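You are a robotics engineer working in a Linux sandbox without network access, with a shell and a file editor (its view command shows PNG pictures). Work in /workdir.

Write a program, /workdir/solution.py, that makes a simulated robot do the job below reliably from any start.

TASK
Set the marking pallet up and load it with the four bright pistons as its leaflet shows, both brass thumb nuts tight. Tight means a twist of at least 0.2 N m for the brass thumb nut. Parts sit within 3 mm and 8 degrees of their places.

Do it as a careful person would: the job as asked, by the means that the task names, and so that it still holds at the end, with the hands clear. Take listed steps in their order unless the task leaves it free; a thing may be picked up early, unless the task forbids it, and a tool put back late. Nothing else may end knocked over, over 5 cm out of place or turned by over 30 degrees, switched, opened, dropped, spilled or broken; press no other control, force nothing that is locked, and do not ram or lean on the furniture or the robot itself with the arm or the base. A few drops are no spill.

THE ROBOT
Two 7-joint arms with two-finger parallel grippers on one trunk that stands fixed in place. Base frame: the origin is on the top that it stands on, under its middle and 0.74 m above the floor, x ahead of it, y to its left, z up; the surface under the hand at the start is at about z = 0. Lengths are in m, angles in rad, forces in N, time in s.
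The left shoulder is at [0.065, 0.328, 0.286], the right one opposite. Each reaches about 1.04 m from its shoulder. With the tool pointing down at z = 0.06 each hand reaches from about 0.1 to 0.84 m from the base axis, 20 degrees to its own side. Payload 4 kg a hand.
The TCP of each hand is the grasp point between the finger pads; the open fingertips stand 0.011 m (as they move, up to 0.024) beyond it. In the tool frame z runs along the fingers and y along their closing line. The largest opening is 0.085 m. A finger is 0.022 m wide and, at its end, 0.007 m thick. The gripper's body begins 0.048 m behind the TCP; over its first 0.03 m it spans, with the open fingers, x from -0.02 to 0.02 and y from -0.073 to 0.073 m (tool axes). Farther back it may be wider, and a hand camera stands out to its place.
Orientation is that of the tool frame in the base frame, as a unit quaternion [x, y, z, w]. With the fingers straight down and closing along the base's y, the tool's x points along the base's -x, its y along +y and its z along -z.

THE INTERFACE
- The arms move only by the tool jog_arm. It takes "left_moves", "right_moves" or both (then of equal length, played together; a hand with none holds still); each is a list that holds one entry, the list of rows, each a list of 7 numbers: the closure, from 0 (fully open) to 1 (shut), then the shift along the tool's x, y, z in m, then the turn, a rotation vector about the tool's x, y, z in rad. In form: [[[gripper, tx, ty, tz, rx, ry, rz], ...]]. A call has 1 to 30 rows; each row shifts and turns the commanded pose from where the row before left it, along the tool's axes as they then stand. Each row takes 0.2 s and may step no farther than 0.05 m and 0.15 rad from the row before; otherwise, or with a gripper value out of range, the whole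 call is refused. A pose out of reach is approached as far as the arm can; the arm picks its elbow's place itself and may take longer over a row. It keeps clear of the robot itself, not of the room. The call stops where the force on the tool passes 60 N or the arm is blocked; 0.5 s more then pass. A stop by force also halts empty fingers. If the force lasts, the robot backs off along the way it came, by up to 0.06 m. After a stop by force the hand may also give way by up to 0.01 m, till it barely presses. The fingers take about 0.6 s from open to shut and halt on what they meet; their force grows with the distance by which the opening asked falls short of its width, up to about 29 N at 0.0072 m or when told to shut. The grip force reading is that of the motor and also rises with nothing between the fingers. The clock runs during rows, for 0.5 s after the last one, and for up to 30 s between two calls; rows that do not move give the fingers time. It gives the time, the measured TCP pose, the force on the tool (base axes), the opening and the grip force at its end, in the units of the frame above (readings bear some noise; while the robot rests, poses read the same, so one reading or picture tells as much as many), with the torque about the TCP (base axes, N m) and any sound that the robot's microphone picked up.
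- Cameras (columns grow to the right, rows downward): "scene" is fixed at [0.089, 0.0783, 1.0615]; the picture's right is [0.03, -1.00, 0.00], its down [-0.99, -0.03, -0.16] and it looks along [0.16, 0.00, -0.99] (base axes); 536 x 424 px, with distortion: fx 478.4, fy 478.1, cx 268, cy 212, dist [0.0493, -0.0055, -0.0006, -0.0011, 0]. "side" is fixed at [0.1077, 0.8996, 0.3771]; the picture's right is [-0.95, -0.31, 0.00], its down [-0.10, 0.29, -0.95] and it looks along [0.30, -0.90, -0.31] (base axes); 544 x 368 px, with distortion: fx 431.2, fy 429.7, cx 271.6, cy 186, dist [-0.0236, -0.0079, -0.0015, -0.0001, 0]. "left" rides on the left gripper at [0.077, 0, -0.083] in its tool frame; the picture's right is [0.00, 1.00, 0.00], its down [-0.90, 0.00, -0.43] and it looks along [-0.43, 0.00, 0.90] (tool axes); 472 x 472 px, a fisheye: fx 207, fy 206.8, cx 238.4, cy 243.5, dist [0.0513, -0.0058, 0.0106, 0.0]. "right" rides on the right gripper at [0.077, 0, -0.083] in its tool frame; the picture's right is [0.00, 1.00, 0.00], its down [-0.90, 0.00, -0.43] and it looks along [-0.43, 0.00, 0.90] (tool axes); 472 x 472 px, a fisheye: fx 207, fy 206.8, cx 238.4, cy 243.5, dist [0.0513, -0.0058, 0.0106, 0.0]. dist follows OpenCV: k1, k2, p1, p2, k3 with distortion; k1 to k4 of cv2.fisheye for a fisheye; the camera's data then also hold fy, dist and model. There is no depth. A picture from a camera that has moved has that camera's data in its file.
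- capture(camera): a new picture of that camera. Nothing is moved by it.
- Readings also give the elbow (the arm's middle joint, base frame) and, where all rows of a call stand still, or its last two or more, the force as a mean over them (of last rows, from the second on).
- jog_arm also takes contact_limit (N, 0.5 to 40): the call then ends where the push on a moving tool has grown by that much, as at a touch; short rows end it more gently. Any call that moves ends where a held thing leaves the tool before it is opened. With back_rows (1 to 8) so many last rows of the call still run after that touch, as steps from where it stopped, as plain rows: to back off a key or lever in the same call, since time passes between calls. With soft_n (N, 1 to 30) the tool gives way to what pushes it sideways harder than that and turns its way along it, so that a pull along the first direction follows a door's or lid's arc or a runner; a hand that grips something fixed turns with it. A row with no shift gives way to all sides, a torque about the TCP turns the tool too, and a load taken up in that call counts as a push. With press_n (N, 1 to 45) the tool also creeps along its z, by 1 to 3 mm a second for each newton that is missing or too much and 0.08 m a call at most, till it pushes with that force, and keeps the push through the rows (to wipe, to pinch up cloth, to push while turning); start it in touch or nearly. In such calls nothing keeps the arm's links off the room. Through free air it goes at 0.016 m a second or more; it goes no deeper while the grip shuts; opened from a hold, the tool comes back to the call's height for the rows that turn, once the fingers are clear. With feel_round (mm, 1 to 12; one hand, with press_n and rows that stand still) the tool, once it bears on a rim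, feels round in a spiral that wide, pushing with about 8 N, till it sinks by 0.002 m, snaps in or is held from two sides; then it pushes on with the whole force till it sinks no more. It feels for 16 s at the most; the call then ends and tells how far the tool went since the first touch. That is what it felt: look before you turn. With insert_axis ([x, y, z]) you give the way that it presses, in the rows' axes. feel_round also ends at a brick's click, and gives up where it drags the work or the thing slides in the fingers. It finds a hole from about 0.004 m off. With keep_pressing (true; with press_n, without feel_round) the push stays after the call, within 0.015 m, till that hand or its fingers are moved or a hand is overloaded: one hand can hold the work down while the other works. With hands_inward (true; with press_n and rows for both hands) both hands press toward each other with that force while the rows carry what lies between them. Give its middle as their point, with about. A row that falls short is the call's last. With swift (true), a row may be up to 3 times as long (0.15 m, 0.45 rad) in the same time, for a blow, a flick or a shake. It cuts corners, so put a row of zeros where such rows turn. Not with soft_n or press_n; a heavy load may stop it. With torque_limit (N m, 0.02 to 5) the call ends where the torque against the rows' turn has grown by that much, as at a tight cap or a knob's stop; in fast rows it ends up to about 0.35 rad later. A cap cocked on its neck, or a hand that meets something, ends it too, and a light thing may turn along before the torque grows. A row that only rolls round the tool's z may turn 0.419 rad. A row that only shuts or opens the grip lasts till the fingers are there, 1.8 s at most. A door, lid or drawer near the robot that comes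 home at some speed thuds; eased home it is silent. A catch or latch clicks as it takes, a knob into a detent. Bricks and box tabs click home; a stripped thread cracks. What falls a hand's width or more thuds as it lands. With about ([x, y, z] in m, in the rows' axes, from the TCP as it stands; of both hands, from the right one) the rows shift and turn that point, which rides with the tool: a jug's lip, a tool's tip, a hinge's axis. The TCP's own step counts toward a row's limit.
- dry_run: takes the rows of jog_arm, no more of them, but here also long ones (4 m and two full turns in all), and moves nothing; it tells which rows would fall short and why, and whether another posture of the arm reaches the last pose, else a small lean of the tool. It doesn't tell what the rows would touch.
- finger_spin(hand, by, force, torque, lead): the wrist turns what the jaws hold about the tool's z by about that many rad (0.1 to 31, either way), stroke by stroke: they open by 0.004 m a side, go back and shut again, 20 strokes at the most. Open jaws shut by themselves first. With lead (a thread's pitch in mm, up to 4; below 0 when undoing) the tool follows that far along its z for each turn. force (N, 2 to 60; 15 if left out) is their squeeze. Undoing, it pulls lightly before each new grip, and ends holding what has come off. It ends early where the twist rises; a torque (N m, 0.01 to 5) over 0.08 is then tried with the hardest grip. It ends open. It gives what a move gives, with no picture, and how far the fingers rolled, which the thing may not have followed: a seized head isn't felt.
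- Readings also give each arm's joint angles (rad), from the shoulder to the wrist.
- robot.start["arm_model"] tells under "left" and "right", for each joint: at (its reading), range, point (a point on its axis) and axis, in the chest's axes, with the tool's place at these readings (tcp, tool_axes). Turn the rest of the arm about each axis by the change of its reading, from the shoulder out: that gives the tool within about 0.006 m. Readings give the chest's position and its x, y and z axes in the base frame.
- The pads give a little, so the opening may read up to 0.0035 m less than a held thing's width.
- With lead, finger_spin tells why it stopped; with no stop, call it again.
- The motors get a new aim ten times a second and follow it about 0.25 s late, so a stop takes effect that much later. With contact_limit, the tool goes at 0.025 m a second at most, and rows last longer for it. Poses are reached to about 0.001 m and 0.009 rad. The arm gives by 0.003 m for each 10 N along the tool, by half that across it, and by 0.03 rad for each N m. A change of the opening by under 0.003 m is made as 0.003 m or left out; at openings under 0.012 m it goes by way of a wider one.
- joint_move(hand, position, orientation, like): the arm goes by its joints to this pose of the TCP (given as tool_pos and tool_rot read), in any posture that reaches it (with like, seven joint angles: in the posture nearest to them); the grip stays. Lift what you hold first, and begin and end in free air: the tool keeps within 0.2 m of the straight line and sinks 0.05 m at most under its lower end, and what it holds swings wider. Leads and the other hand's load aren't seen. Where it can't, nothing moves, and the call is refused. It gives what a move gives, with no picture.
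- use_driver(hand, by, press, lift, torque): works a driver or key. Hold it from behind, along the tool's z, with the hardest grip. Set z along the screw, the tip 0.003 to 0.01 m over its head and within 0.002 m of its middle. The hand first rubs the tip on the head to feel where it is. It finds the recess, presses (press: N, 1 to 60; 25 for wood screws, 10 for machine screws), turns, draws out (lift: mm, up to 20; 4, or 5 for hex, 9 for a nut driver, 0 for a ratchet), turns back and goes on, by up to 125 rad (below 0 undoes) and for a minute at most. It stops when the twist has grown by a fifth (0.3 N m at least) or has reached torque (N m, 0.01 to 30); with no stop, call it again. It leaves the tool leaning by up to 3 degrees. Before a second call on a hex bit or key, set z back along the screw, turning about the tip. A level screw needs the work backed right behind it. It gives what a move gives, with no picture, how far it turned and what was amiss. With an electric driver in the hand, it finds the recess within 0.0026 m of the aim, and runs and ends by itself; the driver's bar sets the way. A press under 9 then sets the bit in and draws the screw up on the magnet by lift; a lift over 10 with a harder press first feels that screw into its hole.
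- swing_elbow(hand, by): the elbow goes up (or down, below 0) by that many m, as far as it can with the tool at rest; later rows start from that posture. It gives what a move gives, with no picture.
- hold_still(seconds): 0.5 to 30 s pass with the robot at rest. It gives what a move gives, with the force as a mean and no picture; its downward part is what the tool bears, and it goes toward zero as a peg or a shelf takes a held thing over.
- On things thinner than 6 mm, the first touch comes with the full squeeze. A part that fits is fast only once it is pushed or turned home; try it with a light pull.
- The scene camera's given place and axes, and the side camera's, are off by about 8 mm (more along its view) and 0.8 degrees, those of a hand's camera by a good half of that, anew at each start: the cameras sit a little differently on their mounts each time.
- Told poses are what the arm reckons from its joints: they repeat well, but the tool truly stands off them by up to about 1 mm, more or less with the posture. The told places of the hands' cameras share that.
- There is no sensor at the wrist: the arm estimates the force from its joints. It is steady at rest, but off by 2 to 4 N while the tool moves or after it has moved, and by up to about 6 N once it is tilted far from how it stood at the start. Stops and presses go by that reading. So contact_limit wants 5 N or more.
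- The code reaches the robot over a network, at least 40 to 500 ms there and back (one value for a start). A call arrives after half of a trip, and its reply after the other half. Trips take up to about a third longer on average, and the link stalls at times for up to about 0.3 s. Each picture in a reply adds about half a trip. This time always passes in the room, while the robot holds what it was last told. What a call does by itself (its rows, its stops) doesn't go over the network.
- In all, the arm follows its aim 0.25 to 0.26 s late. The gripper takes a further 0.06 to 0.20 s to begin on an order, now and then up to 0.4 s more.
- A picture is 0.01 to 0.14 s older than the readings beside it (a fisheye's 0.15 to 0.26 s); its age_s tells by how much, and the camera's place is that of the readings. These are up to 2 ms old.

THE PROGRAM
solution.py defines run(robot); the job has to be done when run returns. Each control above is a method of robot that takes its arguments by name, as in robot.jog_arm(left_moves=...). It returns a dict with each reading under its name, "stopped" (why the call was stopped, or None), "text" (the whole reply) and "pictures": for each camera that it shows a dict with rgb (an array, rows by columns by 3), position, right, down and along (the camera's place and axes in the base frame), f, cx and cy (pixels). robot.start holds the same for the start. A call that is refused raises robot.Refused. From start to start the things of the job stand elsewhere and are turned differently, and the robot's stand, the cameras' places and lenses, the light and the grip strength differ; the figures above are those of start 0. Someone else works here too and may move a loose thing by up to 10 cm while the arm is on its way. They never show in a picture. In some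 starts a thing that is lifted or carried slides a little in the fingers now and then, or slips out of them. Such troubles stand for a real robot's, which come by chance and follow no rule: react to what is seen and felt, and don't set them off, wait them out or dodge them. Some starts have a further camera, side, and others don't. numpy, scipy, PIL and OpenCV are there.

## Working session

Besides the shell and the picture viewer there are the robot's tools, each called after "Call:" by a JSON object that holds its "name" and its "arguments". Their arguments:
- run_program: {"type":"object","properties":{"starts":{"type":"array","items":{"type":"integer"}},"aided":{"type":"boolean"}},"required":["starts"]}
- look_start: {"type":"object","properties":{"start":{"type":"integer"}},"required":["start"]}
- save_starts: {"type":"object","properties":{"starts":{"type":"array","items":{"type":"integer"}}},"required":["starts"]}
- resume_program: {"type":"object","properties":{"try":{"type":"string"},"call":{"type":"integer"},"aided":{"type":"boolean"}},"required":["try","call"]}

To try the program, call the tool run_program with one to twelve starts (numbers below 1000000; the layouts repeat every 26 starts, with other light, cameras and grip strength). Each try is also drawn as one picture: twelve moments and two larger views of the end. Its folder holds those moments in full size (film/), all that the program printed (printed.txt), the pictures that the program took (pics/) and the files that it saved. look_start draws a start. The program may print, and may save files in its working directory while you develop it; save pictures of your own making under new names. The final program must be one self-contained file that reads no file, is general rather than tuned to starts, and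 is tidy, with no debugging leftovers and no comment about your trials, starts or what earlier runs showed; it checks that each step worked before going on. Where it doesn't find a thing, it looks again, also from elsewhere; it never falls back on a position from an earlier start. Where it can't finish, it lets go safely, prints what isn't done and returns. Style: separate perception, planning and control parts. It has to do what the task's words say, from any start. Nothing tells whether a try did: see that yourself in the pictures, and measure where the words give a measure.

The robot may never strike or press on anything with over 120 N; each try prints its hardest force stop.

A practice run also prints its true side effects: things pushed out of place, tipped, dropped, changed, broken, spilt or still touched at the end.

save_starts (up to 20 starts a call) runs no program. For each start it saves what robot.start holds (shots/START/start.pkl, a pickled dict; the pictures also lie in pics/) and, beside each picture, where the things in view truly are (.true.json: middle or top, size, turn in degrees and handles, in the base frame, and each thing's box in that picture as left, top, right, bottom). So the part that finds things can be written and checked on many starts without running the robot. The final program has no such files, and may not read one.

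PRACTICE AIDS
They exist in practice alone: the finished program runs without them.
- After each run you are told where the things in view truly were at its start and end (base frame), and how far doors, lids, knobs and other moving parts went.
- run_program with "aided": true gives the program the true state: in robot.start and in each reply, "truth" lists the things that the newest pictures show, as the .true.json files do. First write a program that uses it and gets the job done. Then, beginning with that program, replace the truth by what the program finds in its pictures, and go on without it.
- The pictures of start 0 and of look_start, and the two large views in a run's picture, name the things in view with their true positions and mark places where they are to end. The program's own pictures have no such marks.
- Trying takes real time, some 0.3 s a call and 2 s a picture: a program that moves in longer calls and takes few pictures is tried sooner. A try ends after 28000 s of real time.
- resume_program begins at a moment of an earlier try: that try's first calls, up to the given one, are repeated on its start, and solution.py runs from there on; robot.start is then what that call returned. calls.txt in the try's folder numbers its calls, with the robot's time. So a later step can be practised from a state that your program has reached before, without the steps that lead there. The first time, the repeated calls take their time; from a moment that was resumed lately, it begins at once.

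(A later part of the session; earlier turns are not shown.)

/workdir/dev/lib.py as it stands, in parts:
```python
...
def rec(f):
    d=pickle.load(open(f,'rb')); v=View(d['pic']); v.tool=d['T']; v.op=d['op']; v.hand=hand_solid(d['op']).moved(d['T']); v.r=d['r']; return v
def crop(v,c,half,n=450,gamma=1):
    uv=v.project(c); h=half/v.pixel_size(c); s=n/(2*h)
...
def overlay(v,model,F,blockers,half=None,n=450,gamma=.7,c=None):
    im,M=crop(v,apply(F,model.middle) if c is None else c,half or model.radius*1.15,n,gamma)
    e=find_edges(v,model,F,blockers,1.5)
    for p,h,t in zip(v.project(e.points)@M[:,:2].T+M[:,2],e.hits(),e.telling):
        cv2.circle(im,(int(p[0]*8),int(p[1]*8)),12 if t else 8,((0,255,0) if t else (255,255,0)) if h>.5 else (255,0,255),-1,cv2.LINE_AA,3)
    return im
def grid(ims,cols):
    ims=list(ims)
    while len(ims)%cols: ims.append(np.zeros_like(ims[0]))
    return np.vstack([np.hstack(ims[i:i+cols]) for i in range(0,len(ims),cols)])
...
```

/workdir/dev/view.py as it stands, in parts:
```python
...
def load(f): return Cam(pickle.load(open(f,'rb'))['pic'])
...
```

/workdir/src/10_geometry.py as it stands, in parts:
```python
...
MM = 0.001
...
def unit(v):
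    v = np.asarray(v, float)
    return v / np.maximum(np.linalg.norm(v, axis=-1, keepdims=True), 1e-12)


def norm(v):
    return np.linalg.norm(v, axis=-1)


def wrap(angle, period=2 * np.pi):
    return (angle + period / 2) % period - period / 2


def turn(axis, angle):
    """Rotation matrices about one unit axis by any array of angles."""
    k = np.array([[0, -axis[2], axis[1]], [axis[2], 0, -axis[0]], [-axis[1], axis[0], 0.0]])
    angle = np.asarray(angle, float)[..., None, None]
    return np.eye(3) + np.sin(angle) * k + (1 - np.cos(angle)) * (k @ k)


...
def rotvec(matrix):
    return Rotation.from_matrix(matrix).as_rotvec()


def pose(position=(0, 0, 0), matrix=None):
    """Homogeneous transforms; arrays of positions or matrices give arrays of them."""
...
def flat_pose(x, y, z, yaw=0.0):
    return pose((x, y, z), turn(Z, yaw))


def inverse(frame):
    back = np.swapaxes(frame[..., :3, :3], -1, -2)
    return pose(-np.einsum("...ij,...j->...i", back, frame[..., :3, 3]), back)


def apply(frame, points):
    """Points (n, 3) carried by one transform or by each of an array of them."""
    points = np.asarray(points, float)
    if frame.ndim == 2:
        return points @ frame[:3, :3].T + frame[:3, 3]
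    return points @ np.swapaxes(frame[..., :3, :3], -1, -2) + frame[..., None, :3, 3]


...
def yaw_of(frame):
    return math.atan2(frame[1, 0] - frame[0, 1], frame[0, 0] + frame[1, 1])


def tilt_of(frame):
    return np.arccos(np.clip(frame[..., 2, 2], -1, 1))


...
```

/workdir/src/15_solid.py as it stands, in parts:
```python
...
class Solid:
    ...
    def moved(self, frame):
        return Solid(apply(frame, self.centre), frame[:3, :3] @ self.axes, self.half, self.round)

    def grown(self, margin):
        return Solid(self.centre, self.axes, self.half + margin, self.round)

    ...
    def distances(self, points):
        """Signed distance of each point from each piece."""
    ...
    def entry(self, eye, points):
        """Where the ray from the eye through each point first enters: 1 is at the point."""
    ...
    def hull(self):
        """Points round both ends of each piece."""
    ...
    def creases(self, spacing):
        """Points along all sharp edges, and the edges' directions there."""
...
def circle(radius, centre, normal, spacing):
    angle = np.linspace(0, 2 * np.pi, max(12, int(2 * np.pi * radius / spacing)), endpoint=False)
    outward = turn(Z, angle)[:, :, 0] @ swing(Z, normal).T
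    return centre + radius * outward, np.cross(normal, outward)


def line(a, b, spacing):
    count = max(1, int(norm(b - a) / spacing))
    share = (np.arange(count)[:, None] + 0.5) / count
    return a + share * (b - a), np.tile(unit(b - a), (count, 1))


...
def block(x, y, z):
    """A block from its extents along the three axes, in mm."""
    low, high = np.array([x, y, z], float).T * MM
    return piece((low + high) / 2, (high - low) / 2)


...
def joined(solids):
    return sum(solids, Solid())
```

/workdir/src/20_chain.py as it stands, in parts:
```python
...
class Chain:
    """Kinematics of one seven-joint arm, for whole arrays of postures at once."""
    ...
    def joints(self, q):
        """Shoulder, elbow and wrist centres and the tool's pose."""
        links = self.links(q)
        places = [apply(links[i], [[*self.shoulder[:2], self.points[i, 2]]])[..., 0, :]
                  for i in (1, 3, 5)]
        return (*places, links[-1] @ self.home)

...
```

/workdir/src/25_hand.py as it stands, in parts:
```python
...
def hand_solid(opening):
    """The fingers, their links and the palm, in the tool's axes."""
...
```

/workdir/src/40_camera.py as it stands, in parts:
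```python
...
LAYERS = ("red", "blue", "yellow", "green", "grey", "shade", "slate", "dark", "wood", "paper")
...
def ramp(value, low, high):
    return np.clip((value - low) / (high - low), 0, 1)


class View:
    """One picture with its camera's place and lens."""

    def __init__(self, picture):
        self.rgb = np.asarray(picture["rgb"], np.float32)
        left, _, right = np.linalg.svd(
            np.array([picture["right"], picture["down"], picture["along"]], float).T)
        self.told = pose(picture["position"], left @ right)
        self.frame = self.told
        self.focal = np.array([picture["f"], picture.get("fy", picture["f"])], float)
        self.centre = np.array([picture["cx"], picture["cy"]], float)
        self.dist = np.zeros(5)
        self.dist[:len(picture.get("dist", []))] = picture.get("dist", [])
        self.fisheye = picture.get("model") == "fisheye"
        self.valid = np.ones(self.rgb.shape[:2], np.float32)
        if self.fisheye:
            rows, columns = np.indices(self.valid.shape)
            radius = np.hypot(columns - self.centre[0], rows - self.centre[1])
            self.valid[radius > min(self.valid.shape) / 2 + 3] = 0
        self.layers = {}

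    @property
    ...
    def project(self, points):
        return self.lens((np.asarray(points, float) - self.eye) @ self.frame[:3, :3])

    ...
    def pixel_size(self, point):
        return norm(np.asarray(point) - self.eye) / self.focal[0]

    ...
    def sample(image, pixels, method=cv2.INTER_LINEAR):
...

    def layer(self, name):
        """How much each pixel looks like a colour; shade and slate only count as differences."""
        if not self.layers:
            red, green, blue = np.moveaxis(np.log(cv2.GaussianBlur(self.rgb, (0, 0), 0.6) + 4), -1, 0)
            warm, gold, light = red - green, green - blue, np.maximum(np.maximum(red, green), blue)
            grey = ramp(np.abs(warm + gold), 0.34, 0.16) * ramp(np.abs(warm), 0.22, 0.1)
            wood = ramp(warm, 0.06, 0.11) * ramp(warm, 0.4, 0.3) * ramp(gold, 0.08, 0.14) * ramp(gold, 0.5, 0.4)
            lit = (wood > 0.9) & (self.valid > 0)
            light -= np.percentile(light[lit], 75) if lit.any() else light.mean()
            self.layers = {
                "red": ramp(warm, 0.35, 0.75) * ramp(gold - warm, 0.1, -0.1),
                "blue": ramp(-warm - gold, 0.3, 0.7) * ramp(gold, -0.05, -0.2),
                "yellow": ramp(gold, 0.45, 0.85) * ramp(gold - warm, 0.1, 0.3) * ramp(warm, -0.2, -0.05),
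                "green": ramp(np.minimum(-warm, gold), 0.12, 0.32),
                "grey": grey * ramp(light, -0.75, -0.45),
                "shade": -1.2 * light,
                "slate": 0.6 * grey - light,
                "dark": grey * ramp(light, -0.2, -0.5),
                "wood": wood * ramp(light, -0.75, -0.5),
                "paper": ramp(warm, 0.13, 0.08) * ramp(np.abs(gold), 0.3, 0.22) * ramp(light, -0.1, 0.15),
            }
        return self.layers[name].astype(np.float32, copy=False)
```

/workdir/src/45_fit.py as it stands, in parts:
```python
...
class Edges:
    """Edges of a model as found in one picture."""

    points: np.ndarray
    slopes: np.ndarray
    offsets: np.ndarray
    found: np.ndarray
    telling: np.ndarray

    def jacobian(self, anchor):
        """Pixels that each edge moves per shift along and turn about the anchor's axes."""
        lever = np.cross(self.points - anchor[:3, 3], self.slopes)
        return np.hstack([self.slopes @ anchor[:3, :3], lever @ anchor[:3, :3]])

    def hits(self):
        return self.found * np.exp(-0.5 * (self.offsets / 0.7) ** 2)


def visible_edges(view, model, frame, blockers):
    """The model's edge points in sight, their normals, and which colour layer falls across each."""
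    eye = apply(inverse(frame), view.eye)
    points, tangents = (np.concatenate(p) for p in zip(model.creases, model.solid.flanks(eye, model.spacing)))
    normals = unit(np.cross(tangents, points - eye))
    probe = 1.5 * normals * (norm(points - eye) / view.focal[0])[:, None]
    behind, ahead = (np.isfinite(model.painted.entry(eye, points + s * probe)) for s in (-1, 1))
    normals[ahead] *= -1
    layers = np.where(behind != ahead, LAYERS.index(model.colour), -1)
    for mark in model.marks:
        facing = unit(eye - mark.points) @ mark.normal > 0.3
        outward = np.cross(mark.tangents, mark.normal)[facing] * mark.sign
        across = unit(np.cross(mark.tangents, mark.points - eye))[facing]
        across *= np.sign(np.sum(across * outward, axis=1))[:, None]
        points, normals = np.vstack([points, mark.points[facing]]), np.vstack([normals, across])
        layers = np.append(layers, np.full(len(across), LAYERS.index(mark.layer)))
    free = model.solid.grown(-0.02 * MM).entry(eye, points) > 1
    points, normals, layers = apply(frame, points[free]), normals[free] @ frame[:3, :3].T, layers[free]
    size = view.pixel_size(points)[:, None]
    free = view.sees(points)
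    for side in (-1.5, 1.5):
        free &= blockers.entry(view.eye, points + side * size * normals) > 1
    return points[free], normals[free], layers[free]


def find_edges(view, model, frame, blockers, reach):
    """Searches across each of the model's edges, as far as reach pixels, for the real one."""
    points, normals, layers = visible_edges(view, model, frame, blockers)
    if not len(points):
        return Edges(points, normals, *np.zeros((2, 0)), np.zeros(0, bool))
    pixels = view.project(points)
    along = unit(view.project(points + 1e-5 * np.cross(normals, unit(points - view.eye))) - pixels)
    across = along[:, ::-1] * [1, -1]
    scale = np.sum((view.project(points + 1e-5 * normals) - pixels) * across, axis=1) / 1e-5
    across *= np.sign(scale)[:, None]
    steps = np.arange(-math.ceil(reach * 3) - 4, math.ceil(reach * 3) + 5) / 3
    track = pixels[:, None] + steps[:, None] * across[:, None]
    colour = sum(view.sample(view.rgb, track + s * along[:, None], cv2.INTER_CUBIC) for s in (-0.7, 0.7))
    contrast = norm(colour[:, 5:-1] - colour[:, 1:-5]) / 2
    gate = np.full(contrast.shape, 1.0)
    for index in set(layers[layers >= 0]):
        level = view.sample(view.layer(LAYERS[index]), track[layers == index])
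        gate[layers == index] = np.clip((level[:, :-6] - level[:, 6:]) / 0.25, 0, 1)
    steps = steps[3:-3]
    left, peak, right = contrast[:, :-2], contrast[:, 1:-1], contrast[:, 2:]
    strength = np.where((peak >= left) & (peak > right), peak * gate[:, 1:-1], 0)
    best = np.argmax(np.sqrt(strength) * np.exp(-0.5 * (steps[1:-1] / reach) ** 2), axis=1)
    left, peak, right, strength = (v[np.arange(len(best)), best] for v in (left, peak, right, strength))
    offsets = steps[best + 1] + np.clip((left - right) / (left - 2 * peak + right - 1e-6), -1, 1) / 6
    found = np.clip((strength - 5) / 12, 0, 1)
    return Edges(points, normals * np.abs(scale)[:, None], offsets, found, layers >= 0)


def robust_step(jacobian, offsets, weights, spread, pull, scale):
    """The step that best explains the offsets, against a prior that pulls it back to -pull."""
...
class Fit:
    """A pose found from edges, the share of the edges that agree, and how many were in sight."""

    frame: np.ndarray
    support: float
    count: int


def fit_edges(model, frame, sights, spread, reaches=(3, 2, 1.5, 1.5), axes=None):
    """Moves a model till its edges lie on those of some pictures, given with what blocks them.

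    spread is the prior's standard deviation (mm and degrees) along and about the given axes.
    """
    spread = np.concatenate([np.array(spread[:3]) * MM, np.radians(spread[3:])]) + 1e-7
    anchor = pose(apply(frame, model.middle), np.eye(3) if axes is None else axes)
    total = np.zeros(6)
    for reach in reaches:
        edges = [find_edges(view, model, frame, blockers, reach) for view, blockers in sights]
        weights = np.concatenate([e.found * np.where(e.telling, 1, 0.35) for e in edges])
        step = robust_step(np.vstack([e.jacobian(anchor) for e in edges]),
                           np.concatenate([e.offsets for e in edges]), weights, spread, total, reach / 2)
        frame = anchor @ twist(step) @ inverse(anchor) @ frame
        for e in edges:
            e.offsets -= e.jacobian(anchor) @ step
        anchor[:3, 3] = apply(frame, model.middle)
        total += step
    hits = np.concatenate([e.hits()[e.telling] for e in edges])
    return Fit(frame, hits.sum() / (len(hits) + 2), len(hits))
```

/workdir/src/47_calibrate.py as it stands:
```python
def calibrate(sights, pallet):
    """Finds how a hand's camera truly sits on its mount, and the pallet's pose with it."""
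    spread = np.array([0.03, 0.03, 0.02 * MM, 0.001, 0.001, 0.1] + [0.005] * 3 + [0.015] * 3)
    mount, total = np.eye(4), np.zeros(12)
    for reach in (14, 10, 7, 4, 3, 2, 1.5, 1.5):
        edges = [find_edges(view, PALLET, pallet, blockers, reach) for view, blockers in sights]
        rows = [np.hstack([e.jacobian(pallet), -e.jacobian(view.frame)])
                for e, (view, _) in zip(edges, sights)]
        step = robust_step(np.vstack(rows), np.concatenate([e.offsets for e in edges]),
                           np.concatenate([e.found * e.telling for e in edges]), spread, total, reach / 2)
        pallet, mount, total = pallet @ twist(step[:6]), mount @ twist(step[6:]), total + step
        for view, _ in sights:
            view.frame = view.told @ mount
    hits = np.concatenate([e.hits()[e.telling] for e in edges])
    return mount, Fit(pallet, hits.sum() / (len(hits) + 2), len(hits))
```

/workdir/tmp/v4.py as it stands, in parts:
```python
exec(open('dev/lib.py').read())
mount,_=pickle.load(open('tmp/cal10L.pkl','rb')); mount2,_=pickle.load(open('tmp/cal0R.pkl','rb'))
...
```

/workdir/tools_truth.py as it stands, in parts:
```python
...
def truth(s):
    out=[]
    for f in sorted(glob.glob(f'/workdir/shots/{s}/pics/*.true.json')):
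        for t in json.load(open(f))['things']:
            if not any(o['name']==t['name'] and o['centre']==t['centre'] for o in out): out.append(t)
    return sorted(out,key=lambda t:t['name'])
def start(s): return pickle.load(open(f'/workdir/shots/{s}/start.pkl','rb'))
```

View /workdir/tmp/a.png

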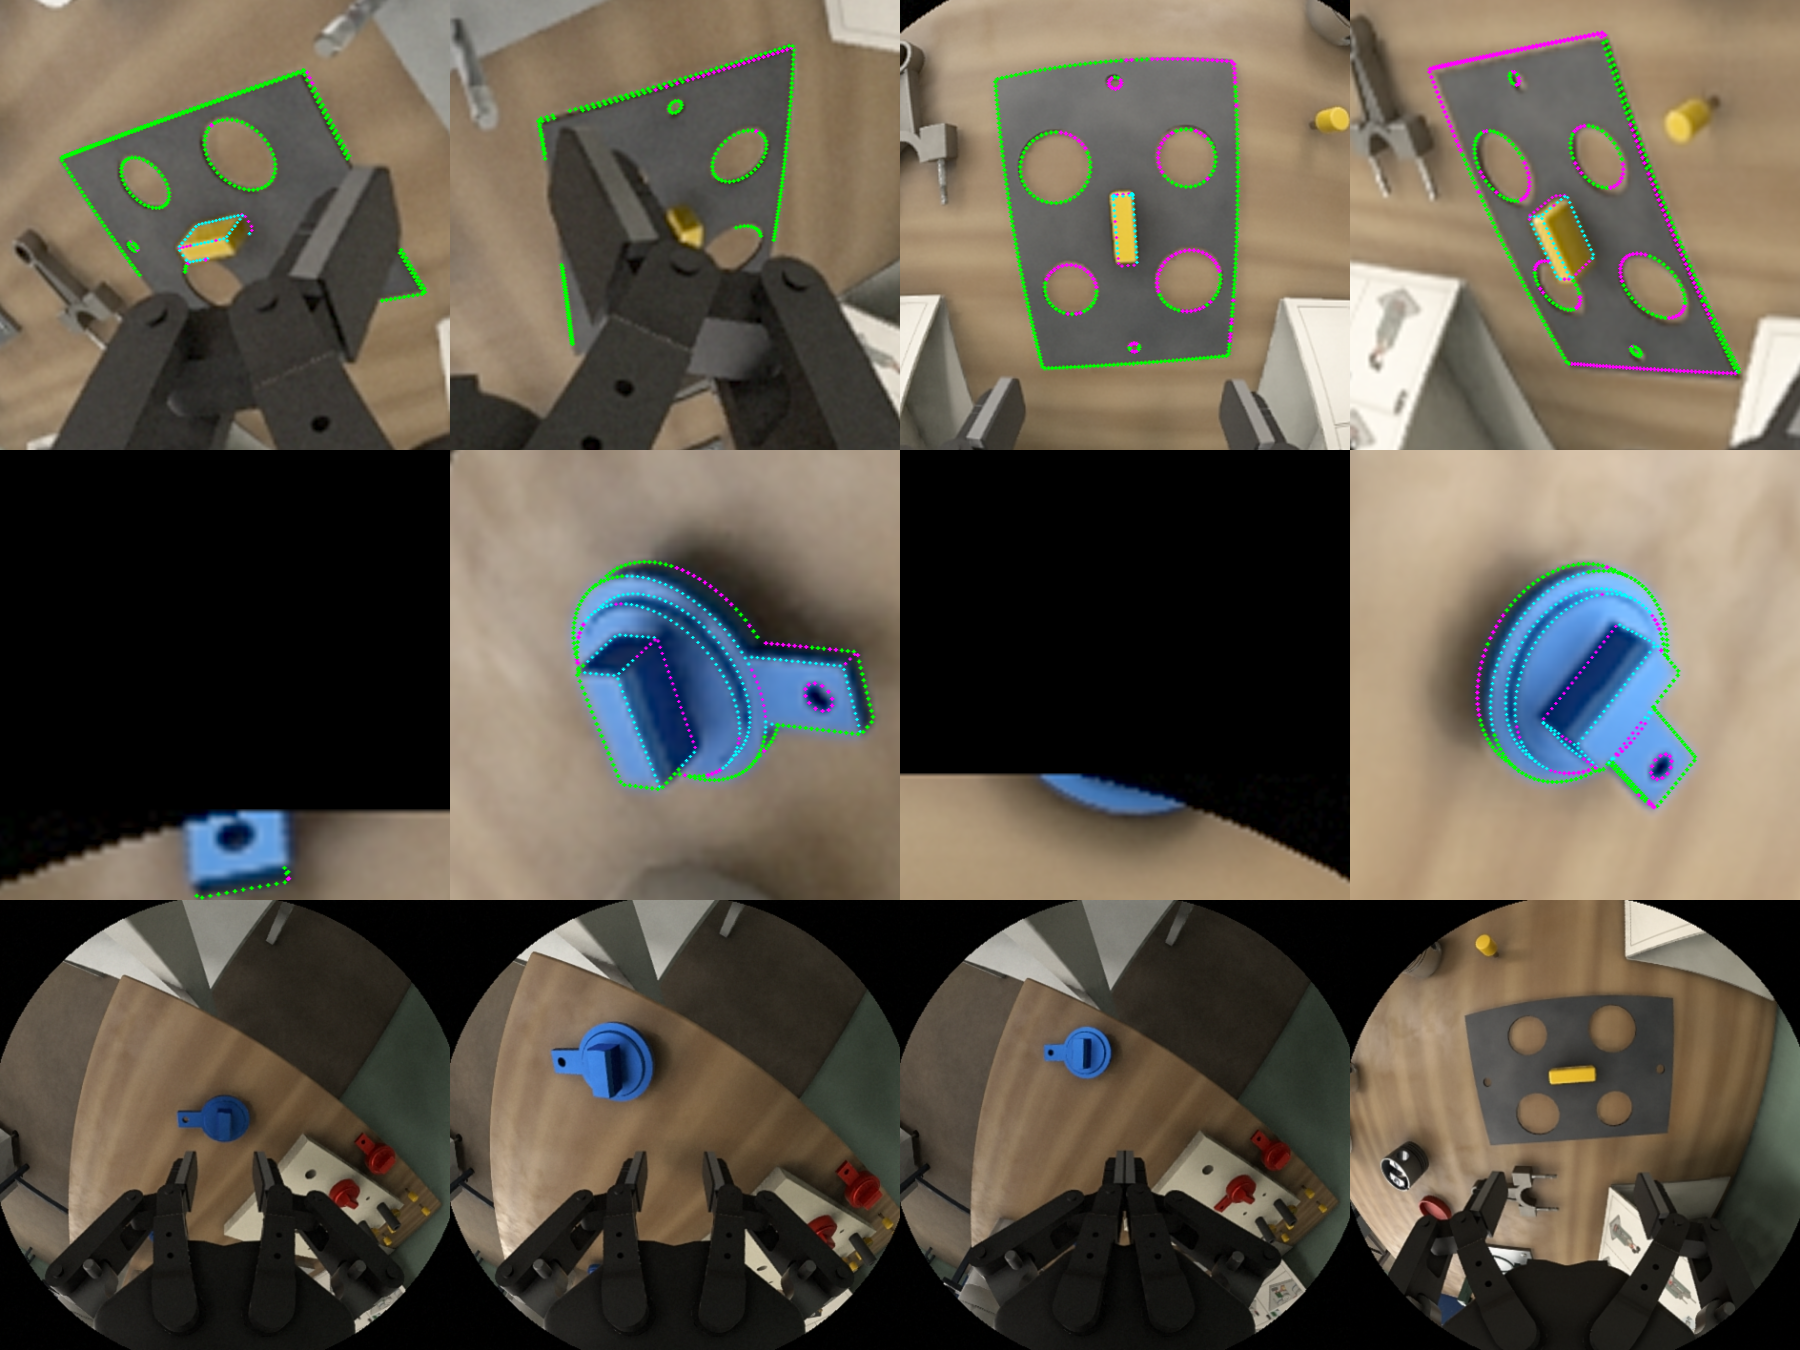

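```bash
cd /workdir
cat > src/30_parts.py <<'E'
# ======================================================================================
# Models of the parts (sizes in mm; a part's origin is the middle of the face it seats on)
# ======================================================================================


class Mark:
    """A circle on a face; the named colour layer is higher inside it (sign 1) or outside (-1)."""

    def __init__(self, diameter, centre, layer="shade", sign=1, normal=Z, spacing=2.0):
        self.layer, self.sign, self.normal = layer, sign, np.asarray(normal, float)
        self.points, self.tangents = circle(
            diameter * MM / 2, np.array(centre) * MM, self.normal, spacing * MM)


class Model:
    """A thing as the cameras see it: (colour, solid) pairs, the most striking first, and marks."""

    def __init__(self, paints, marks=(), spacing=1.5):
        self.paints, self.marks, self.spacing = paints, list(marks), spacing * MM
        self.colour, self.blob = paints[0]
        self.solid = joined(solid for _, solid in paints)
        self.creases = self.solid.creases(self.spacing)
        self.hull = self.solid.hull().reshape(-1, 3)
        self.middle = self.blob.centre[0]
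        self.radius = norm(self.hull - self.middle).max()
        self.blob_radius = norm(self.blob.hull() - self.middle).max()


@dataclass(eq=False)
class Kind:
    """A kind of part: how it looks and lies, where it is gripped and where it belongs."""

    name: str
    model: Model
    symmetry: int    # how many turns about its z look alike; 0 for any
    width: float     # between the fingers, which close along its y unless it is round there
    face: tuple      # where the fingers hold it: half length (0 if round), lowest and highest z
    goals: list      # its places, in the pallet's axes
    entry: float     # how far above its place it meets what takes it
    leans: tuple = ()
    falls: tuple = (90, 180)
    push: float = 8.0

    @property
    def is_round(self):
        return self.face[0] == 0

    def mismatch(self, a, b):
        """Distance and angle between two poses of this kind, but for its symmetry."""
        distance = norm(apply(a, self.model.middle) - apply(b, self.model.middle))
        if self.symmetry == 0:
            return distance, tilt_of(inverse(a) @ b)
        twins = turn(Z, np.arange(self.symmetry) * 2 * np.pi / self.symmetry)
        return distance, norm(rotvec(a[:3, :3].T @ b[:3, :3] @ twins)).min()


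PALLET_TOP, KIT_TOP = 0.018, 0.020
SEATS = {"blue": [(-40, -40), (40, 40)], "red": [(40, -40), (-40, 40)]}
PIN_HOLES = [(x, y) for y in (-82, 82) for x in (-40, 40)]
STUDS = [(-88, 0), (88, 0)]
SOCKET = (86, -84)
STUD_HEIGHT, TAB_HEIGHT, CROWN_HEIGHT, SLEEVE_HEIGHT, MASK_HEIGHT = 72, 5.5, 52, 53, 3
THREAD_PITCH, NUT_TORQUE = 1.25, 0.32


def places(points, height):
    """Upright poses on the pallet, each with its -y toward the pallet's nearer long side."""
    return [flat_pose(x * MM, y * MM, height * MM, np.pi if y > 0 else 0.0) for x, y in points]


def pallet_model():
    marks = [Mark(6.4, (x, y, 0)) for x, y in PIN_HOLES]
    for colour, hole in (("blue", 14.4), ("red", 11.4)):
        for x, y in SEATS[colour]:
            marks += [Mark(37.6, (x, y, 0.4), colour, spacing=3), Mark(hole, (x, y, 0), spacing=3),
                      Mark(24.1, (x, y, 0.4), colour, -1, spacing=3)]
    x, y = SOCKET
    return Model([("grey", block((-106, 106), (-100, 100), (-18, 0))),
                  ("shade", block((x - 15.3, x + 15.3), (y - 6.3, y + 6.3), (0, 12))),
                  (None, joined(rod(8, (0, STUD_HEIGHT - 1), x, y) for x, y in STUDS))], marks, 4)


def spigot(colour, disc, height, step, blade, stub):
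    body = (rod(disc, (0, height)) + rod(step, (height, height + 4))
            + block((-blade / 2, blade / 2), (-6.1, 6.1), (height + 4, height + 17.8))
            + block((-8.7, 8.7), (-51.3, -15), (0, TAB_HEIGHT)))
    model = Model([(colour, body), (None, rod(stub, (-10, 0)))], [Mark(6.4, (0, -42, TAB_HEIGHT), None)])
    return Kind(colour + " spigot", model, 1, 0.0124, (10, height + 6.5, height + 17),
                places(SEATS[colour], 0), 0.010, leans=(13, 24, 35), falls=(60, 100, 160, 180))


def piston(name, colour, diameter, height):
    scale = diameter / 52
    marks = [Mark(28 * scale, (0, 0, height), None)]
    marks += [Mark(14 * scale, (0, side * 24 * scale, 19.5 * scale), normal=side * Y) for side in (-1, 1)]
    model = Model([("grey", rod(diameter - 1.1, (height - 0.1, height))),
                   (None, rod(diameter, (0, height - 0.6)))], marks)
    return Kind(name + " piston", model, 2, diameter * MM, (0, height - 17, height - 1),
                places(SEATS[colour], CROWN_HEIGHT - height), 0.018)


def mask_plate():
    holes = [(44, SEATS["blue"]), (36, SEATS["red"]), (9, STUDS)]
    marks = [Mark(size, (x, y, MASK_HEIGHT), "slate", -1, spacing=3) for size, spots in holes for x, y in spots]
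    model = Model([("yellow", block((-20, 20), (-5.8, 5.8), (MASK_HEIGHT, 25))),
                   ("slate", block((-102, 102), (-72, 72), (0, MASK_HEIGHT)))], marks, 3)
    return Kind("mask plate", model, 2, 0.012, (18, 7, 24), places([(0, 0)], SLEEVE_HEIGHT),
                (STUD_HEIGHT - SLEEVE_HEIGHT) * MM, leans=(8, 18), falls=())


PALLET = pallet_model()
KIT = Model([("paper", block((-98, 98), (-145, 145), (-20, 0)))], spacing=8)
LEAFLET_SLOPE = pose(matrix=turn(Y, math.radians(32)))
LEAFLET = Model([("paper", block((0, 3), (-210, 210), (0, 312)).moved(LEAFLET_SLOPE))], spacing=10)

BLUE_SPIGOT = spigot("blue", 52.8, 6, 45, 29, 14)
RED_SPIGOT = spigot("red", 44.6, 13, 37.8, 24, 11)
PIN = Kind("index pin", Model([("yellow", rod(13.8, (0.3, 17.8))), (None, rod(6, (-14, 0.3)))], spacing=1.2),
           0, 0.014, (0, 6, 17.5), places(PIN_HOLES, TAB_HEIGHT), 0.014, falls=(70, 90, 180))
WIDE_PISTON = piston("wide", "blue", 52, 46)
NARROW_PISTON = piston("narrow", "red", 44, 39)
KEY = Kind("key", Model([("green", block((-11.7, 11.7), (-3.2, 3.2), (0, 38.5)))]),
           2, 0.0064, (10, 22, 37), places([SOCKET], 0), 0.012)
SLEEVE = Kind("spacer sleeve", Model([("dark", rod(17.6, (0, SLEEVE_HEIGHT)))], [Mark(9.2, (0, 0, SLEEVE_HEIGHT))]),
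              0, 0.0174, (0, 33, 52), places(STUDS, 0), STUD_HEIGHT * MM, falls=(90,))
MASK = mask_plate()
NUT = Kind("thumb nut", Model([("yellow", rod(26.6, (6, 16))), (None, rod(14, (0, 6)))], [Mark(8.2, (0, 0, 16))]),
           0, 0.0266, (0, 6.5, 15.5), places(STUDS, SLEEVE_HEIGHT + MASK_HEIGHT),
           (STUD_HEIGHT - SLEEVE_HEIGHT - MASK_HEIGHT) * MM, falls=(45, 90, 180))
STEPS = (BLUE_SPIGOT, RED_SPIGOT, PIN, WIDE_PISTON, NARROW_PISTON, KEY, SLEEVE, MASK, NUT)
E
python - <<'E'
s=open('src/45_fit.py').read()
old=s[s.index("    behind, ahead = (np.isfinite(model.painted"):s.index("    for mark in model.marks:")]
new='''    layers = np.full(len(points), CREASE)
    for colour, solid in model.paints[::-1]:
        if colour:
            on_it = np.abs(solid.distance(points)) < 0.05 * MM
            behind, ahead = (np.isfinite(solid.entry(eye, points + s * probe)) for s in (-1, 1))
            outline = on_it & (behind != ahead)
            normals[outline & ahead] *= -1
            layers[outline] = LAYERS.index(colour)
'''
s=s.replace(old,new)
s=s.replace("np.full(len(across), LAYERS.index(mark.layer))","np.full(len(across), LAYERS.index(mark.layer) if mark.layer else ANY_EDGE)")
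s=s.replace("layers >= 0)\n\n\ndef robust","np.where(layers == CREASE, 0.35, 1))\n\n\ndef robust")
s=s.replace("    telling: np.ndarray\n","    weights: np.ndarray\n")
s=s.replace("return Edges(points, normals, *np.zeros((2, 0)), np.zeros(0, bool))","return Edges(points, normals, *np.zeros((3, 0)))")
s=s.replace("e.found * np.where(e.telling, 1, 0.35)","e.found * e.weights")
s=s.replace('''    hits = np.concatenate([e.hits()[e.telling] for e in edges])
    return Fit(frame, hits.sum() / (len(hits) + 2), len(hits))''','''    return Fit(frame, [e.support() for e in edges], [e.weights.sum() for e in edges])''')
s=s.replace('''        return self.found * np.exp(-0.5 * (self.offsets / 0.7) ** 2)
''','''        return self.found * np.exp(-0.5 * (self.offsets / 0.9) ** 2)

    def support(self):
        return np.sum(self.hits() * self.weights) / (self.weights.sum() + 1)
''')
s=s.replace('''    """A pose found from edges, the share of the edges that agree, and how many were in sight."""

    frame: np.ndarray
    support: float
    count: int
''','''    """A pose found from edges; for each picture, the share that agree and how many were in sight."""

    frame: np.ndarray
    supports: list
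    counts: list

    @property
    def support(self):
        return np.dot(self.supports, self.counts) / (sum(self.counts) + 1e-9)
''')
s="CREASE, ANY_EDGE = -2, -1\n\n\n"+s
open('src/45_fit.py','w').write(s)
s=open('src/47_calibrate.py').read()
s=s.replace("e.found * e.telling","e.found * e.weights").replace('''    hits = np.concatenate([e.hits()[e.telling] for e in edges])
    return mount, Fit(pallet, hits.sum() / (len(hits) + 2), len(hits))''','''    return mount, Fit(pallet, [e.support() for e in edges], [e.weights.sum() for e in edges])''')
open('src/47_calibrate.py','w').write(s)
s=open('dev/lib.py').read()
s=s.replace("e.hits(),e.telling)","e.hits(),e.weights>.5)")
open('dev/lib.py','w').write(s)
E
cat >> src/25_hand.py <<'E'


def camera_mounts():
    """The hand's camera on its bracket and the wrist's own sensor head, in the tool's axes."""
    return (block((64, 96), (-15, 15), (-102, -72)) + block((30, 80), (-8, 8), (-125, -100))
            + block((30, 85), (-50, 50), (-175, -140)))


def stand_solid(chains):
    """What never moves of the robot: the camera boom and the columns of the arms."""
    boom = (rod(104, (0, 60)) + block((-140, 62), (-32, 32), (55, 115))
            + bar((-0.11, 0, 0.1), (-0.3, 0, 0.72), 0.035) + bar((-0.3, 0, 0.72), (0.0, 0, 0.92), 0.05))
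    return boom + joined(bar(c.shoulder * [1, 1, 0], c.shoulder + 0.05 * Z, 0.049) for c in chains)


def arm_solid(chain, q):
    """The links of one arm, from the shoulder to the back of the hand."""
    shoulder, elbow, wrist, tool = chain.joints(q)
    links = [(shoulder, elbow, 0.058), (elbow, wrist, 0.052), (wrist, apply(tool, -0.19 * Z), 0.046)]
    return joined(bar(a - unit(b - a) * r, b + unit(b - a) * r, r) for a, b, r in links)
E
cat > src/50_layout.py <<'E'
# ======================================================================================
# Perception: the bench, the pallet, the kit board and the leaflets
# ======================================================================================

CELL = 0.005
GRID_X, GRID_Y = np.arange(-0.25, 0.95, CELL), np.arange(-0.9, 1.3, CELL)


def plan_of(views, layer, height):
    """A colour layer as seen from above at one height, and how well each cell was seen."""
    cells = np.stack(np.broadcast_arrays(GRID_X[:, None], GRID_Y, height), axis=-1)
    total, weight = np.zeros((2,) + cells.shape[:2], np.float32)
    for view in views:
        pixels = view.project(cells)
        drop = unit(view.eye - cells)[..., 2]
        share = view.sample(view.unblocked(), pixels) * ramp(drop, 0.1, 0.6) * view.trust
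        share *= (2 * MM / np.maximum(view.pixel_size(cells), MM)) ** 2
        total += share * view.sample(view.layer(layer), pixels)
        weight += share
    return total / (weight + 1e-6), weight > 0.03


def stamp(probes, yaws):
    """How well a pattern of (plan, points, weight) probes matches at each cell, and at which yaw."""
    best = np.full((len(GRID_X), len(GRID_Y)), -np.inf, np.float32)
    best_yaw, rim = np.zeros_like(best), 64
    padded = [np.pad(plan * np.float32(weight / len(points)), rim) for plan, points, weight in probes]
    for yaw in yaws:
        score = np.zeros_like(best)
        for plan, (_, points, _) in zip(padded, probes):
            for i, j in np.round(points @ turn(Z, yaw)[:2, :2].T / CELL).astype(int) + rim:
                score += plan[i:i + score.shape[0], j:j + score.shape[1]]
        best_yaw[score > best] = yaw
        best = np.maximum(best, score)
    return best, best_yaw


def peak_of(score, yaws, height):
    i, j = np.unravel_index(np.argmax(score), score.shape)
    return score[i, j], flat_pose(GRID_X[i], GRID_Y[j], height, float(yaws[i, j]))


def signed_plan(views, layer, height):
    """1 where the colour is, -1 where it is not, and 0 where nothing was seen."""
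    plan, seen = plan_of(views, layer, height)
    return (2 * plan - 1) * seen


def rectangle(half_x, half_y, spacing):
    corners = np.array([(half_x, half_y), (-half_x, half_y), (-half_x, -half_y), (half_x, -half_y)])
    return np.vstack([line(a, b, spacing)[0] for a, b in zip(corners, np.roll(corners, 1, axis=0))])


def find_pallet(view):
    """Looks for the pallet's coloured rings and its outline in one picture."""
    probes = [(signed_plan([view], "grey", PALLET_TOP), rectangle(0.095, 0.09, 0.06), 0.25),
              (signed_plan([view], "grey", PALLET_TOP), rectangle(0.118, 0.112, 0.06), -0.15)]
    for colour, seats in SEATS.items():
        rings = [circle(0.0155, np.array([x, y, 0]) * MM, Z, 1)[0][::2, :2] for x, y in seats]
        probes.append((plan_of([view], colour, PALLET_TOP)[0], np.vstack(rings), 0.5))
    _, frame = peak_of(*stamp(probes, np.radians(np.arange(0, 180, 4))), PALLET_TOP)
    return fit_pallet([(view, view.blockers)], frame)


def fit_pallet(sights, frame):
    """Fits the pallet both ways round; only its socket tells them apart."""
    twins = [frame, frame @ flat_pose(0, 0, 0, np.pi)]
    fits = [fit_edges(PALLET, twin, sights, (10, 10, 8, 1, 1, 5), (6, 4, 3, 2, 1.5)) for twin in twins]
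    socket = Model(PALLET.paints[1:2])
    return max(fits, key=lambda fit: fit.support + 0.3 * fit_edges(
        socket, fit.frame, sights, (1, 1, 0, 0, 0, 0), (2,)).support)


def find_kit(views, pallet):
    plan = signed_plan(views, "paper", KIT_TOP)
    cells = np.stack(np.broadcast_arrays(GRID_X[:, None], GRID_Y, 0.01), axis=-1)
    plan[PALLET.blob.moved(pallet).distance(cells) < 0.005] = -1
    probes = [(plan, rectangle(0.088, 0.135, 0.04), 0.4), (plan, rectangle(0.04, 0.08, 0.06), 0.2),
              (plan, rectangle(0.108, 0.155, 0.04), -0.4)]
    score, frame = peak_of(*stamp(probes, np.radians(np.arange(0, 180, 3))), KIT_TOP)
    sights = [(view, view.blockers) for view in views if view.trust == 1]
    if score < 0.45:
        return None
    return fit_edges(KIT, frame, sights, (8, 8, 0, 0, 0, 3), (5, 3, 2)).frame if sights else frame


def find_leaflets(views):
    """The leaflets stand at the bench's far side, leaning back, and face the robot."""
    probes = []
    for up in (0.012, 0.08, 0.15, 0.22, 0.29):
        x, _, z = apply(LEAFLET_SLOPE, up * Z)
        plan = signed_plan(views, "paper", z)
        probes += [(plan, np.array([(x, -0.2), (x, 0.2)]), 0.05), (plan, np.array([(x, -0.222), (x, 0.222)]), -0.05)]
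    across = np.linspace(-0.2, 0.2, 9)
    for up, weight in ((0.008, 0.2), (-0.012, -0.2), (0.304, 0.05), (0.325, -0.05)):
        x, _, z = apply(LEAFLET_SLOPE, up * Z)
        probes.append((signed_plan(views, "paper", z), np.stack(np.broadcast_arrays(x, across), -1), weight))
    score, yaws = stamp(probes, np.radians(np.arange(-24, 25, 2)))
    score[GRID_X < 0.35] = 0
    sights, leaflets = [(view, view.blockers) for view in views if view.trust == 1], []
    while len(leaflets) < 2:
        match, frame = peak_of(score, yaws, 0.0)
        if match < 0.42:
            break
        if sights:
            frame = fit_edges(LEAFLET, frame, sights, (8, 8, 0, 0, 0, 2), (5, 3, 2)).frame
        leaflets.append(frame)
        score[:, np.abs(GRID_Y - frame[1, 3]) < 0.42] = 0
    return leaflets


def find_bench(views):
    """The near edge and the left end of the bench top: where the wood gives out."""
    wood = signed_plan(views, "wood", 0.0)
    middle = GRID_Y[np.argmax(ndimage.uniform_filter1d(wood.mean(axis=0), 100))]
    along = wood[(GRID_X > 0) & (GRID_X < 0.6)]
    profile = np.where(np.abs(along).sum(axis=0) > 0, np.percentile(along, 80, axis=0), 0) - 0.2
    left = GRID_Y[np.argmax(np.where(GRID_Y > middle, np.cumsum(profile * (GRID_Y > middle)), 0))]
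    profile = np.percentile(wood[:, (GRID_Y > left - 0.8) & (GRID_Y < left)], 85, axis=1) - 0.2
    near = GRID_X[np.argmin(np.where(GRID_X < 0.1, np.cumsum(profile), np.inf))]
    return near, left
E
python - <<'E'
s=open('/workdir/src/40_camera.py').read()
s=s.replace('''    def __init__(self, picture):
''','''    def __init__(self, picture, blockers):
        self.blockers, self.trust = blockers, 0.2
''')
s=s.replace("        self.layers = {}\n","        self.layers, self.open = {}, None\n",1)
s=s.replace('''    def layer(self, name):''','''    def unblocked(self):
        """Which pixels show the room and not the robot."""
        if self.open is None:
            rows, columns = np.mgrid[1.5:self.valid.shape[0]:4, 1.5:self.valid.shape[1]:4]
            rays = self.rays(np.stack([columns, rows], axis=-1))
            hit = self.blockers.grown(3 * MM).entry(self.eye, self.eye + rays) < 2
            hit = cv2.resize(hit.astype(np.float32), self.valid.shape[::-1])
            self.open = self.valid * (cv2.dilate(hit, np.ones((5, 5))) < 0.1)
        return self.open

    def layer(self, name):''')
open('/workdir/src/40_camera.py','w').write(s)
s=open('/workdir/dev/lib.py').read()
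s=s.replace('''    d=pickle.load(open(f,'rb')); v=View(d['pic']); v.tool=d['T']; v.op=d['op']; v.hand=hand_solid(d['op']).moved(d['T']); v.r=d['r']; return v
''','''    d=pickle.load(open(f,'rb')); v=View(d['pic'],robot_of(d['r'],eye=d['pic']['position'])); v.tool=d['T']; v.op=d['op']; v.hand=hand_solid(d['op']).moved(d['T']); v.r=d['r']; return v
S0=start(0); CH={s:Chain(S0['arm_model'][s],S0['chest position']) for s in('left','right')}
def robot_of(r,eye):
    out=stand_solid(CH.values())
    for s in CH:
        T=pose(r[s+'_tool_pos'],Rotation.from_quat(r[s+'_tool_rot']).as_matrix())
        out+=arm_solid(CH[s],np.array(r[s+'_joint angles']))+(hand_solid(r[s+'_opening'])+camera_mounts()).moved(T)
    return out[out.distances(np.array(eye,float))>.012]
def start_views(s):
    r=start(s); return [View(p,robot_of(r,p['position'])) for p in r['pictures'].values()]
''')
open('/workdir/dev/lib.py','w').write(s)
E
cat > tmp/t1.py <<'E'
exec(open('dev/lib.py').read())
for s in range(26):
    t=time.time(); V=start_views(s); T={x['name']:x for x in truth(s)}; P=T['marking pallet']
    fits=[find_pallet(v) for v in V]; t1=time.time()-t
    b=max(fits,key=lambda f:f.support*min(1,f.counts[0]/400))
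    kit=find_kit(V,b.frame); L=find_leaflets(V); be=find_bench(V)
    sl=max((x for x in truth(s) if x['name']=='spacer sleeve'),key=lambda x:x['centre'][1])['centre']
    print(s,'pal err',((b.frame[:2,3]-P['centre'][:2])*1000).round(),round(wrap(np.degrees(yaw_of(b.frame))-P['yaw'],360)),[(round(float(f.support),2),int(f.counts[0]),int(1000*norm(f.frame[:2,3]-P['centre'][:2]))) for f in fits],'kit',None if kit is None else (((kit[:2,3]-sl[:2])*1000).round().tolist(),round(np.degrees(yaw_of(kit)))),'leaf',[(*((l[:2,3]-sl[:2])*1000).round().tolist(),round(np.degrees(yaw_of(l)))) for l in L],'bench',np.round(be,3),'%.1f %.1f'%(t1,time.time()-t))
E
python tmp/t1.py
```

```text
0 pal err [10. -7.] -1 [(0.93, 677, 8), (0.95, 634, 12), (0.89, 658, 3), (0.09, 656, 213)] kit ([-83.0, -73.0], 90) leaf [(122.0, -323.0, 0), (117.0, -988.0, 0)] bench [-0.065  0.455] 1.2 2.0
1 pal err [-3. -5.] 0 [(0.91, 748, 14), (0.94, 661, 6), (0.89, 658, 2), (0.16, 650, 196)] kit ([-79.0, -71.0], 90) leaf [(91.0, -301.0, 2), (86.0, -981.0, -2)] bench [-0.055  0.655] 1.2 1.9
2 pal err [ 1. -2.] 0 [(0.96, 694, 2), (0.9, 463, 7), (0.23, 617, 234), (0.17, 652, 209)] kit ([-78.0, -75.0], 90) leaf [(102.0, -985.0, 0), (107.0, -360.0, 0)] bench [-0.11  0.9 ] 1.2 1.9
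3 pal err [15. -6.] 0 [(0.95, 751, 16), (0.04, 658, 1081), (0.33, 556, 268), (0.19, 650, 216)] kit ([-76.0, -68.0], 87) leaf [(89.0, -983.0, 0), (89.0, -288.0, -2)] bench [-0.115  1.   ] 1.1 1.7
4 pal err [-8.  5.] 0 [(0.96, 695, 8), (0.94, 661, 4), (0.89, 658, 6), (0.15, 652, 248)] kit ([-78.0, -70.0], 90) leaf [(102.0, -305.0, -2), (102.0, -975.0, -2)] bench [-0.055  0.655] 1.1 1.7
5 pal err [3. 2.] -1 [(0.93, 550, 8), (0.93, 660, 4), (0.12, 371, 258), (0.1, 619, 261)] kit ([-73.0, -75.0], 90) leaf [(112.0, -355.0, 0), (97.0, -980.0, 0)] bench [-0.12   0.335] 1.1 1.7
6 pal err [-5.  5.] 0 [(0.89, 699, 7), (0.12, 353, 1104), (0.82, 541, 2), (0.06, 572, 682)] kit ([-83.0, -70.0], 90) leaf [(97.0, -310.0, 0), (107.0, -985.0, 0)] bench [-0.16  0.6 ] 1.1 1.7
7 pal err [-2. -3.] 1 [(0.23, 316, 323), (0.94, 632, 3), (0.24, 694, 214), (0.12, 646, 144)] kit ([-73.0, -85.0], 90) leaf [(102.0, -985.0, 0), (102.0, -330.0, 2)] bench [-0.1   0.44] 1.0 1.6
8 pal err [-5.  1.] 0 [(0.96, 749, 4), (0.82, 661, 11), (0.87, 658, 5), (0.16, 151, 1274)] kit ([-73.0, -65.0], 90) leaf [(107.0, -975.0, -2), (112.0, -300.0, -4)] bench [-0.065  0.75 ] 1.0 1.7
9 pal err [-3. -2.] -1 [(0.08, 487, 880), (0.1, 704, 1143), (0.9, 684, 3), (0.17, 646, 386)] kit ([-88.0, -80.0], 90) leaf [(107.0, -315.0, 0), (97.0, -980.0, 0)] bench [-0.065  0.945] 1.1 1.7
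10 pal err [-21.  -2.] 1 [(0.97, 700, 21), (0.89, 660, 2), (0.96, 688, 4), (0.64, 651, 23)] kit ([-78.0, -80.0], 90) leaf [(97.0, -980.0, 2), (112.0, -315.0, 0)] bench [-0.085  0.74 ] 1.0 1.6
11 pal err [-8.  3.] 0 [(0.92, 751, 8), (0.92, 660, 8), (0.89, 657, 1), (0.66, 656, 13)] kit ([-73.0, -75.0], 90) leaf [(112.0, -340.0, -2), (97.0, -990.0, 0)] bench [-0.075  0.66 ] 1.0 1.6
12 pal err [11. 12.] 1 [(0.97, 634, 16), (0.9, 661, 5), (0.79, 654, 1), (0.08, 621, 491)] kit ([-73.0, -75.0], 90) leaf [(97.0, -995.0, -2), (102.0, -315.0, 4)] bench [-0.095  0.7  ] 1.0 1.6
13 pal err [-19. -20.] 0 [(0.96, 696, 27), (0.06, 645, 1084), (0.89, 632, 3), (0.9, 717, 5)] kit ([-88.0, -90.0], 93) leaf [(102.0, -985.0, 0), (87.0, -350.0, 0)] bench [-0.21   0.985] 1.0 1.6
14 pal err [12. 16.] 0 [(0.98, 638, 20), (0.86, 605, 7), (0.1, 638, 158), (0.74, 660, 7)] kit ([-88.0, -75.0], 90) leaf [(102.0, -320.0, 0), (97.0, -990.0, 0)] bench [-0.065  0.95 ] 1.1 1.9
15 pal err [3. 5.] -1 [(0.97, 639, 5), (0.91, 705, 4), (0.87, 646, 4), (0.05, 588, 579)] kit ([-83.0, -70.0], 90) leaf [(92.0, -310.0, 0), (92.0, -980.0, 0)] bench [-0.06  0.76] 1.2 2.0
16 pal err [-6. -0.] 0 [(0.88, 658, 21), (0.96, 632, 6), (0.21, 629, 254), (0.17, 652, 255)] kit ([-87.0, -79.0], 90) leaf [(103.0, -319.0, -2), (93.0, -984.0, 0)] bench [0.015 0.55 ] 1.2 1.7
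17 pal err [-5. -9.] 0 [(0.08, 169, 915), (0.95, 630, 10), (0.2, 657, 233), (0.15, 655, 228)] kit ([-78.0, -75.0], 90) leaf [(112.0, -355.0, 0)] bench [-0.065  0.455] 1.0 1.6
18 pal err [-2. -2.] 1 [(0.25, 647, 407), (0.96, 632, 3), (0.1, 544, 235), (0.14, 674, 196)] kit ([-63.0, -75.0], 90) leaf [(112.0, -335.0, 0), (107.0, -975.0, 2)] bench [-0.07   0.455] 1.0 1.6
19 pal err [  4. -18.] 0 [(0.96, 637, 18), (0.89, 659, 6), (0.2, 703, 218), (0.87, 674, 4)] kit ([-78.0, -85.0], 90) leaf [(107.0, -315.0, 0), (102.0, -980.0, -2)] bench [-0.055  0.745] 1.0 1.6
20 pal err [-18.  -2.] 0 [(0.96, 680, 18), (0.94, 630, 3), (0.09, 623, 297), (0.31, 280, 380)] kit ([-80.0, -83.0], 90) leaf [(140.0, -1003.0, 0), (155.0, -343.0, 0)] bench [-0.075  0.575] 1.0 1.6
21 pal err [  6. -26.] 0 [(0.98, 694, 26), (0.87, 589, 8), (0.22, 613, 246), (0.17, 651, 216)] kit ([-100.0, -69.0], 90) leaf [(120.0, -319.0, -4), (110.0, -984.0, 0)] bench [-0.1   0.91] 1.0 1.6
22 pal err [ 0. -9.] -1 [(0.91, 699, 8), (0.9, 660, 4), (0.9, 670, 5), (0.86, 659, 11)] kit ([-73.0, -70.0], 90) leaf [(102.0, -300.0, 2), (97.0, -980.0, 0)] bench [-0.25  0.45] 1.0 1.6
23 pal err [  8. -11.] 0 [(0.91, 683, 12), (0.94, 635, 13), (0.26, 684, 242), (0.25, 671, 218)] kit ([-83.0, -70.0], 90) leaf [(102.0, -305.0, 0), (107.0, -990.0, 0)] bench [-0.01   0.455] 1.1 1.7
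24 pal err [5. 3.] 1 [(0.87, 749, 16), (0.06, 651, 1102), (0.88, 653, 6), (0.15, 309, 749)] kit ([-83.0, -65.0], 90) leaf [(102.0, -310.0, 0), (102.0, -980.0, -2)] bench [-0.105  1.01 ] 1.0 1.5
25 pal err [20.  2.] -1 [(0.97, 713, 20), (0.91, 643, 3), (0.86, 662, 0), (0.82, 648, 4)] kit ([-83.0, -75.0], 90) leaf [(102.0, -310.0, 0), (102.0, -975.0, 0)] bench [-0.15   0.805] 1.0 1.6
```

```bash
cd /workdir; cat > tmp/t2.py <<'E'
exec(open('dev/lib.py').read())
ims=[]
for s in (5,6,13,16,22,23,25,20):
    V=start_views(s); w=signed_plan(V,'wood',0.)
    ims.append(cv2.resize(((w[::-1,::-1]+1)*127).astype(np.uint8),None,fx=1,fy=1))
cv2.imwrite('tmp/a.png',grid(ims,4))
E
python tmp/t2.py
```

```text
(no output)
```

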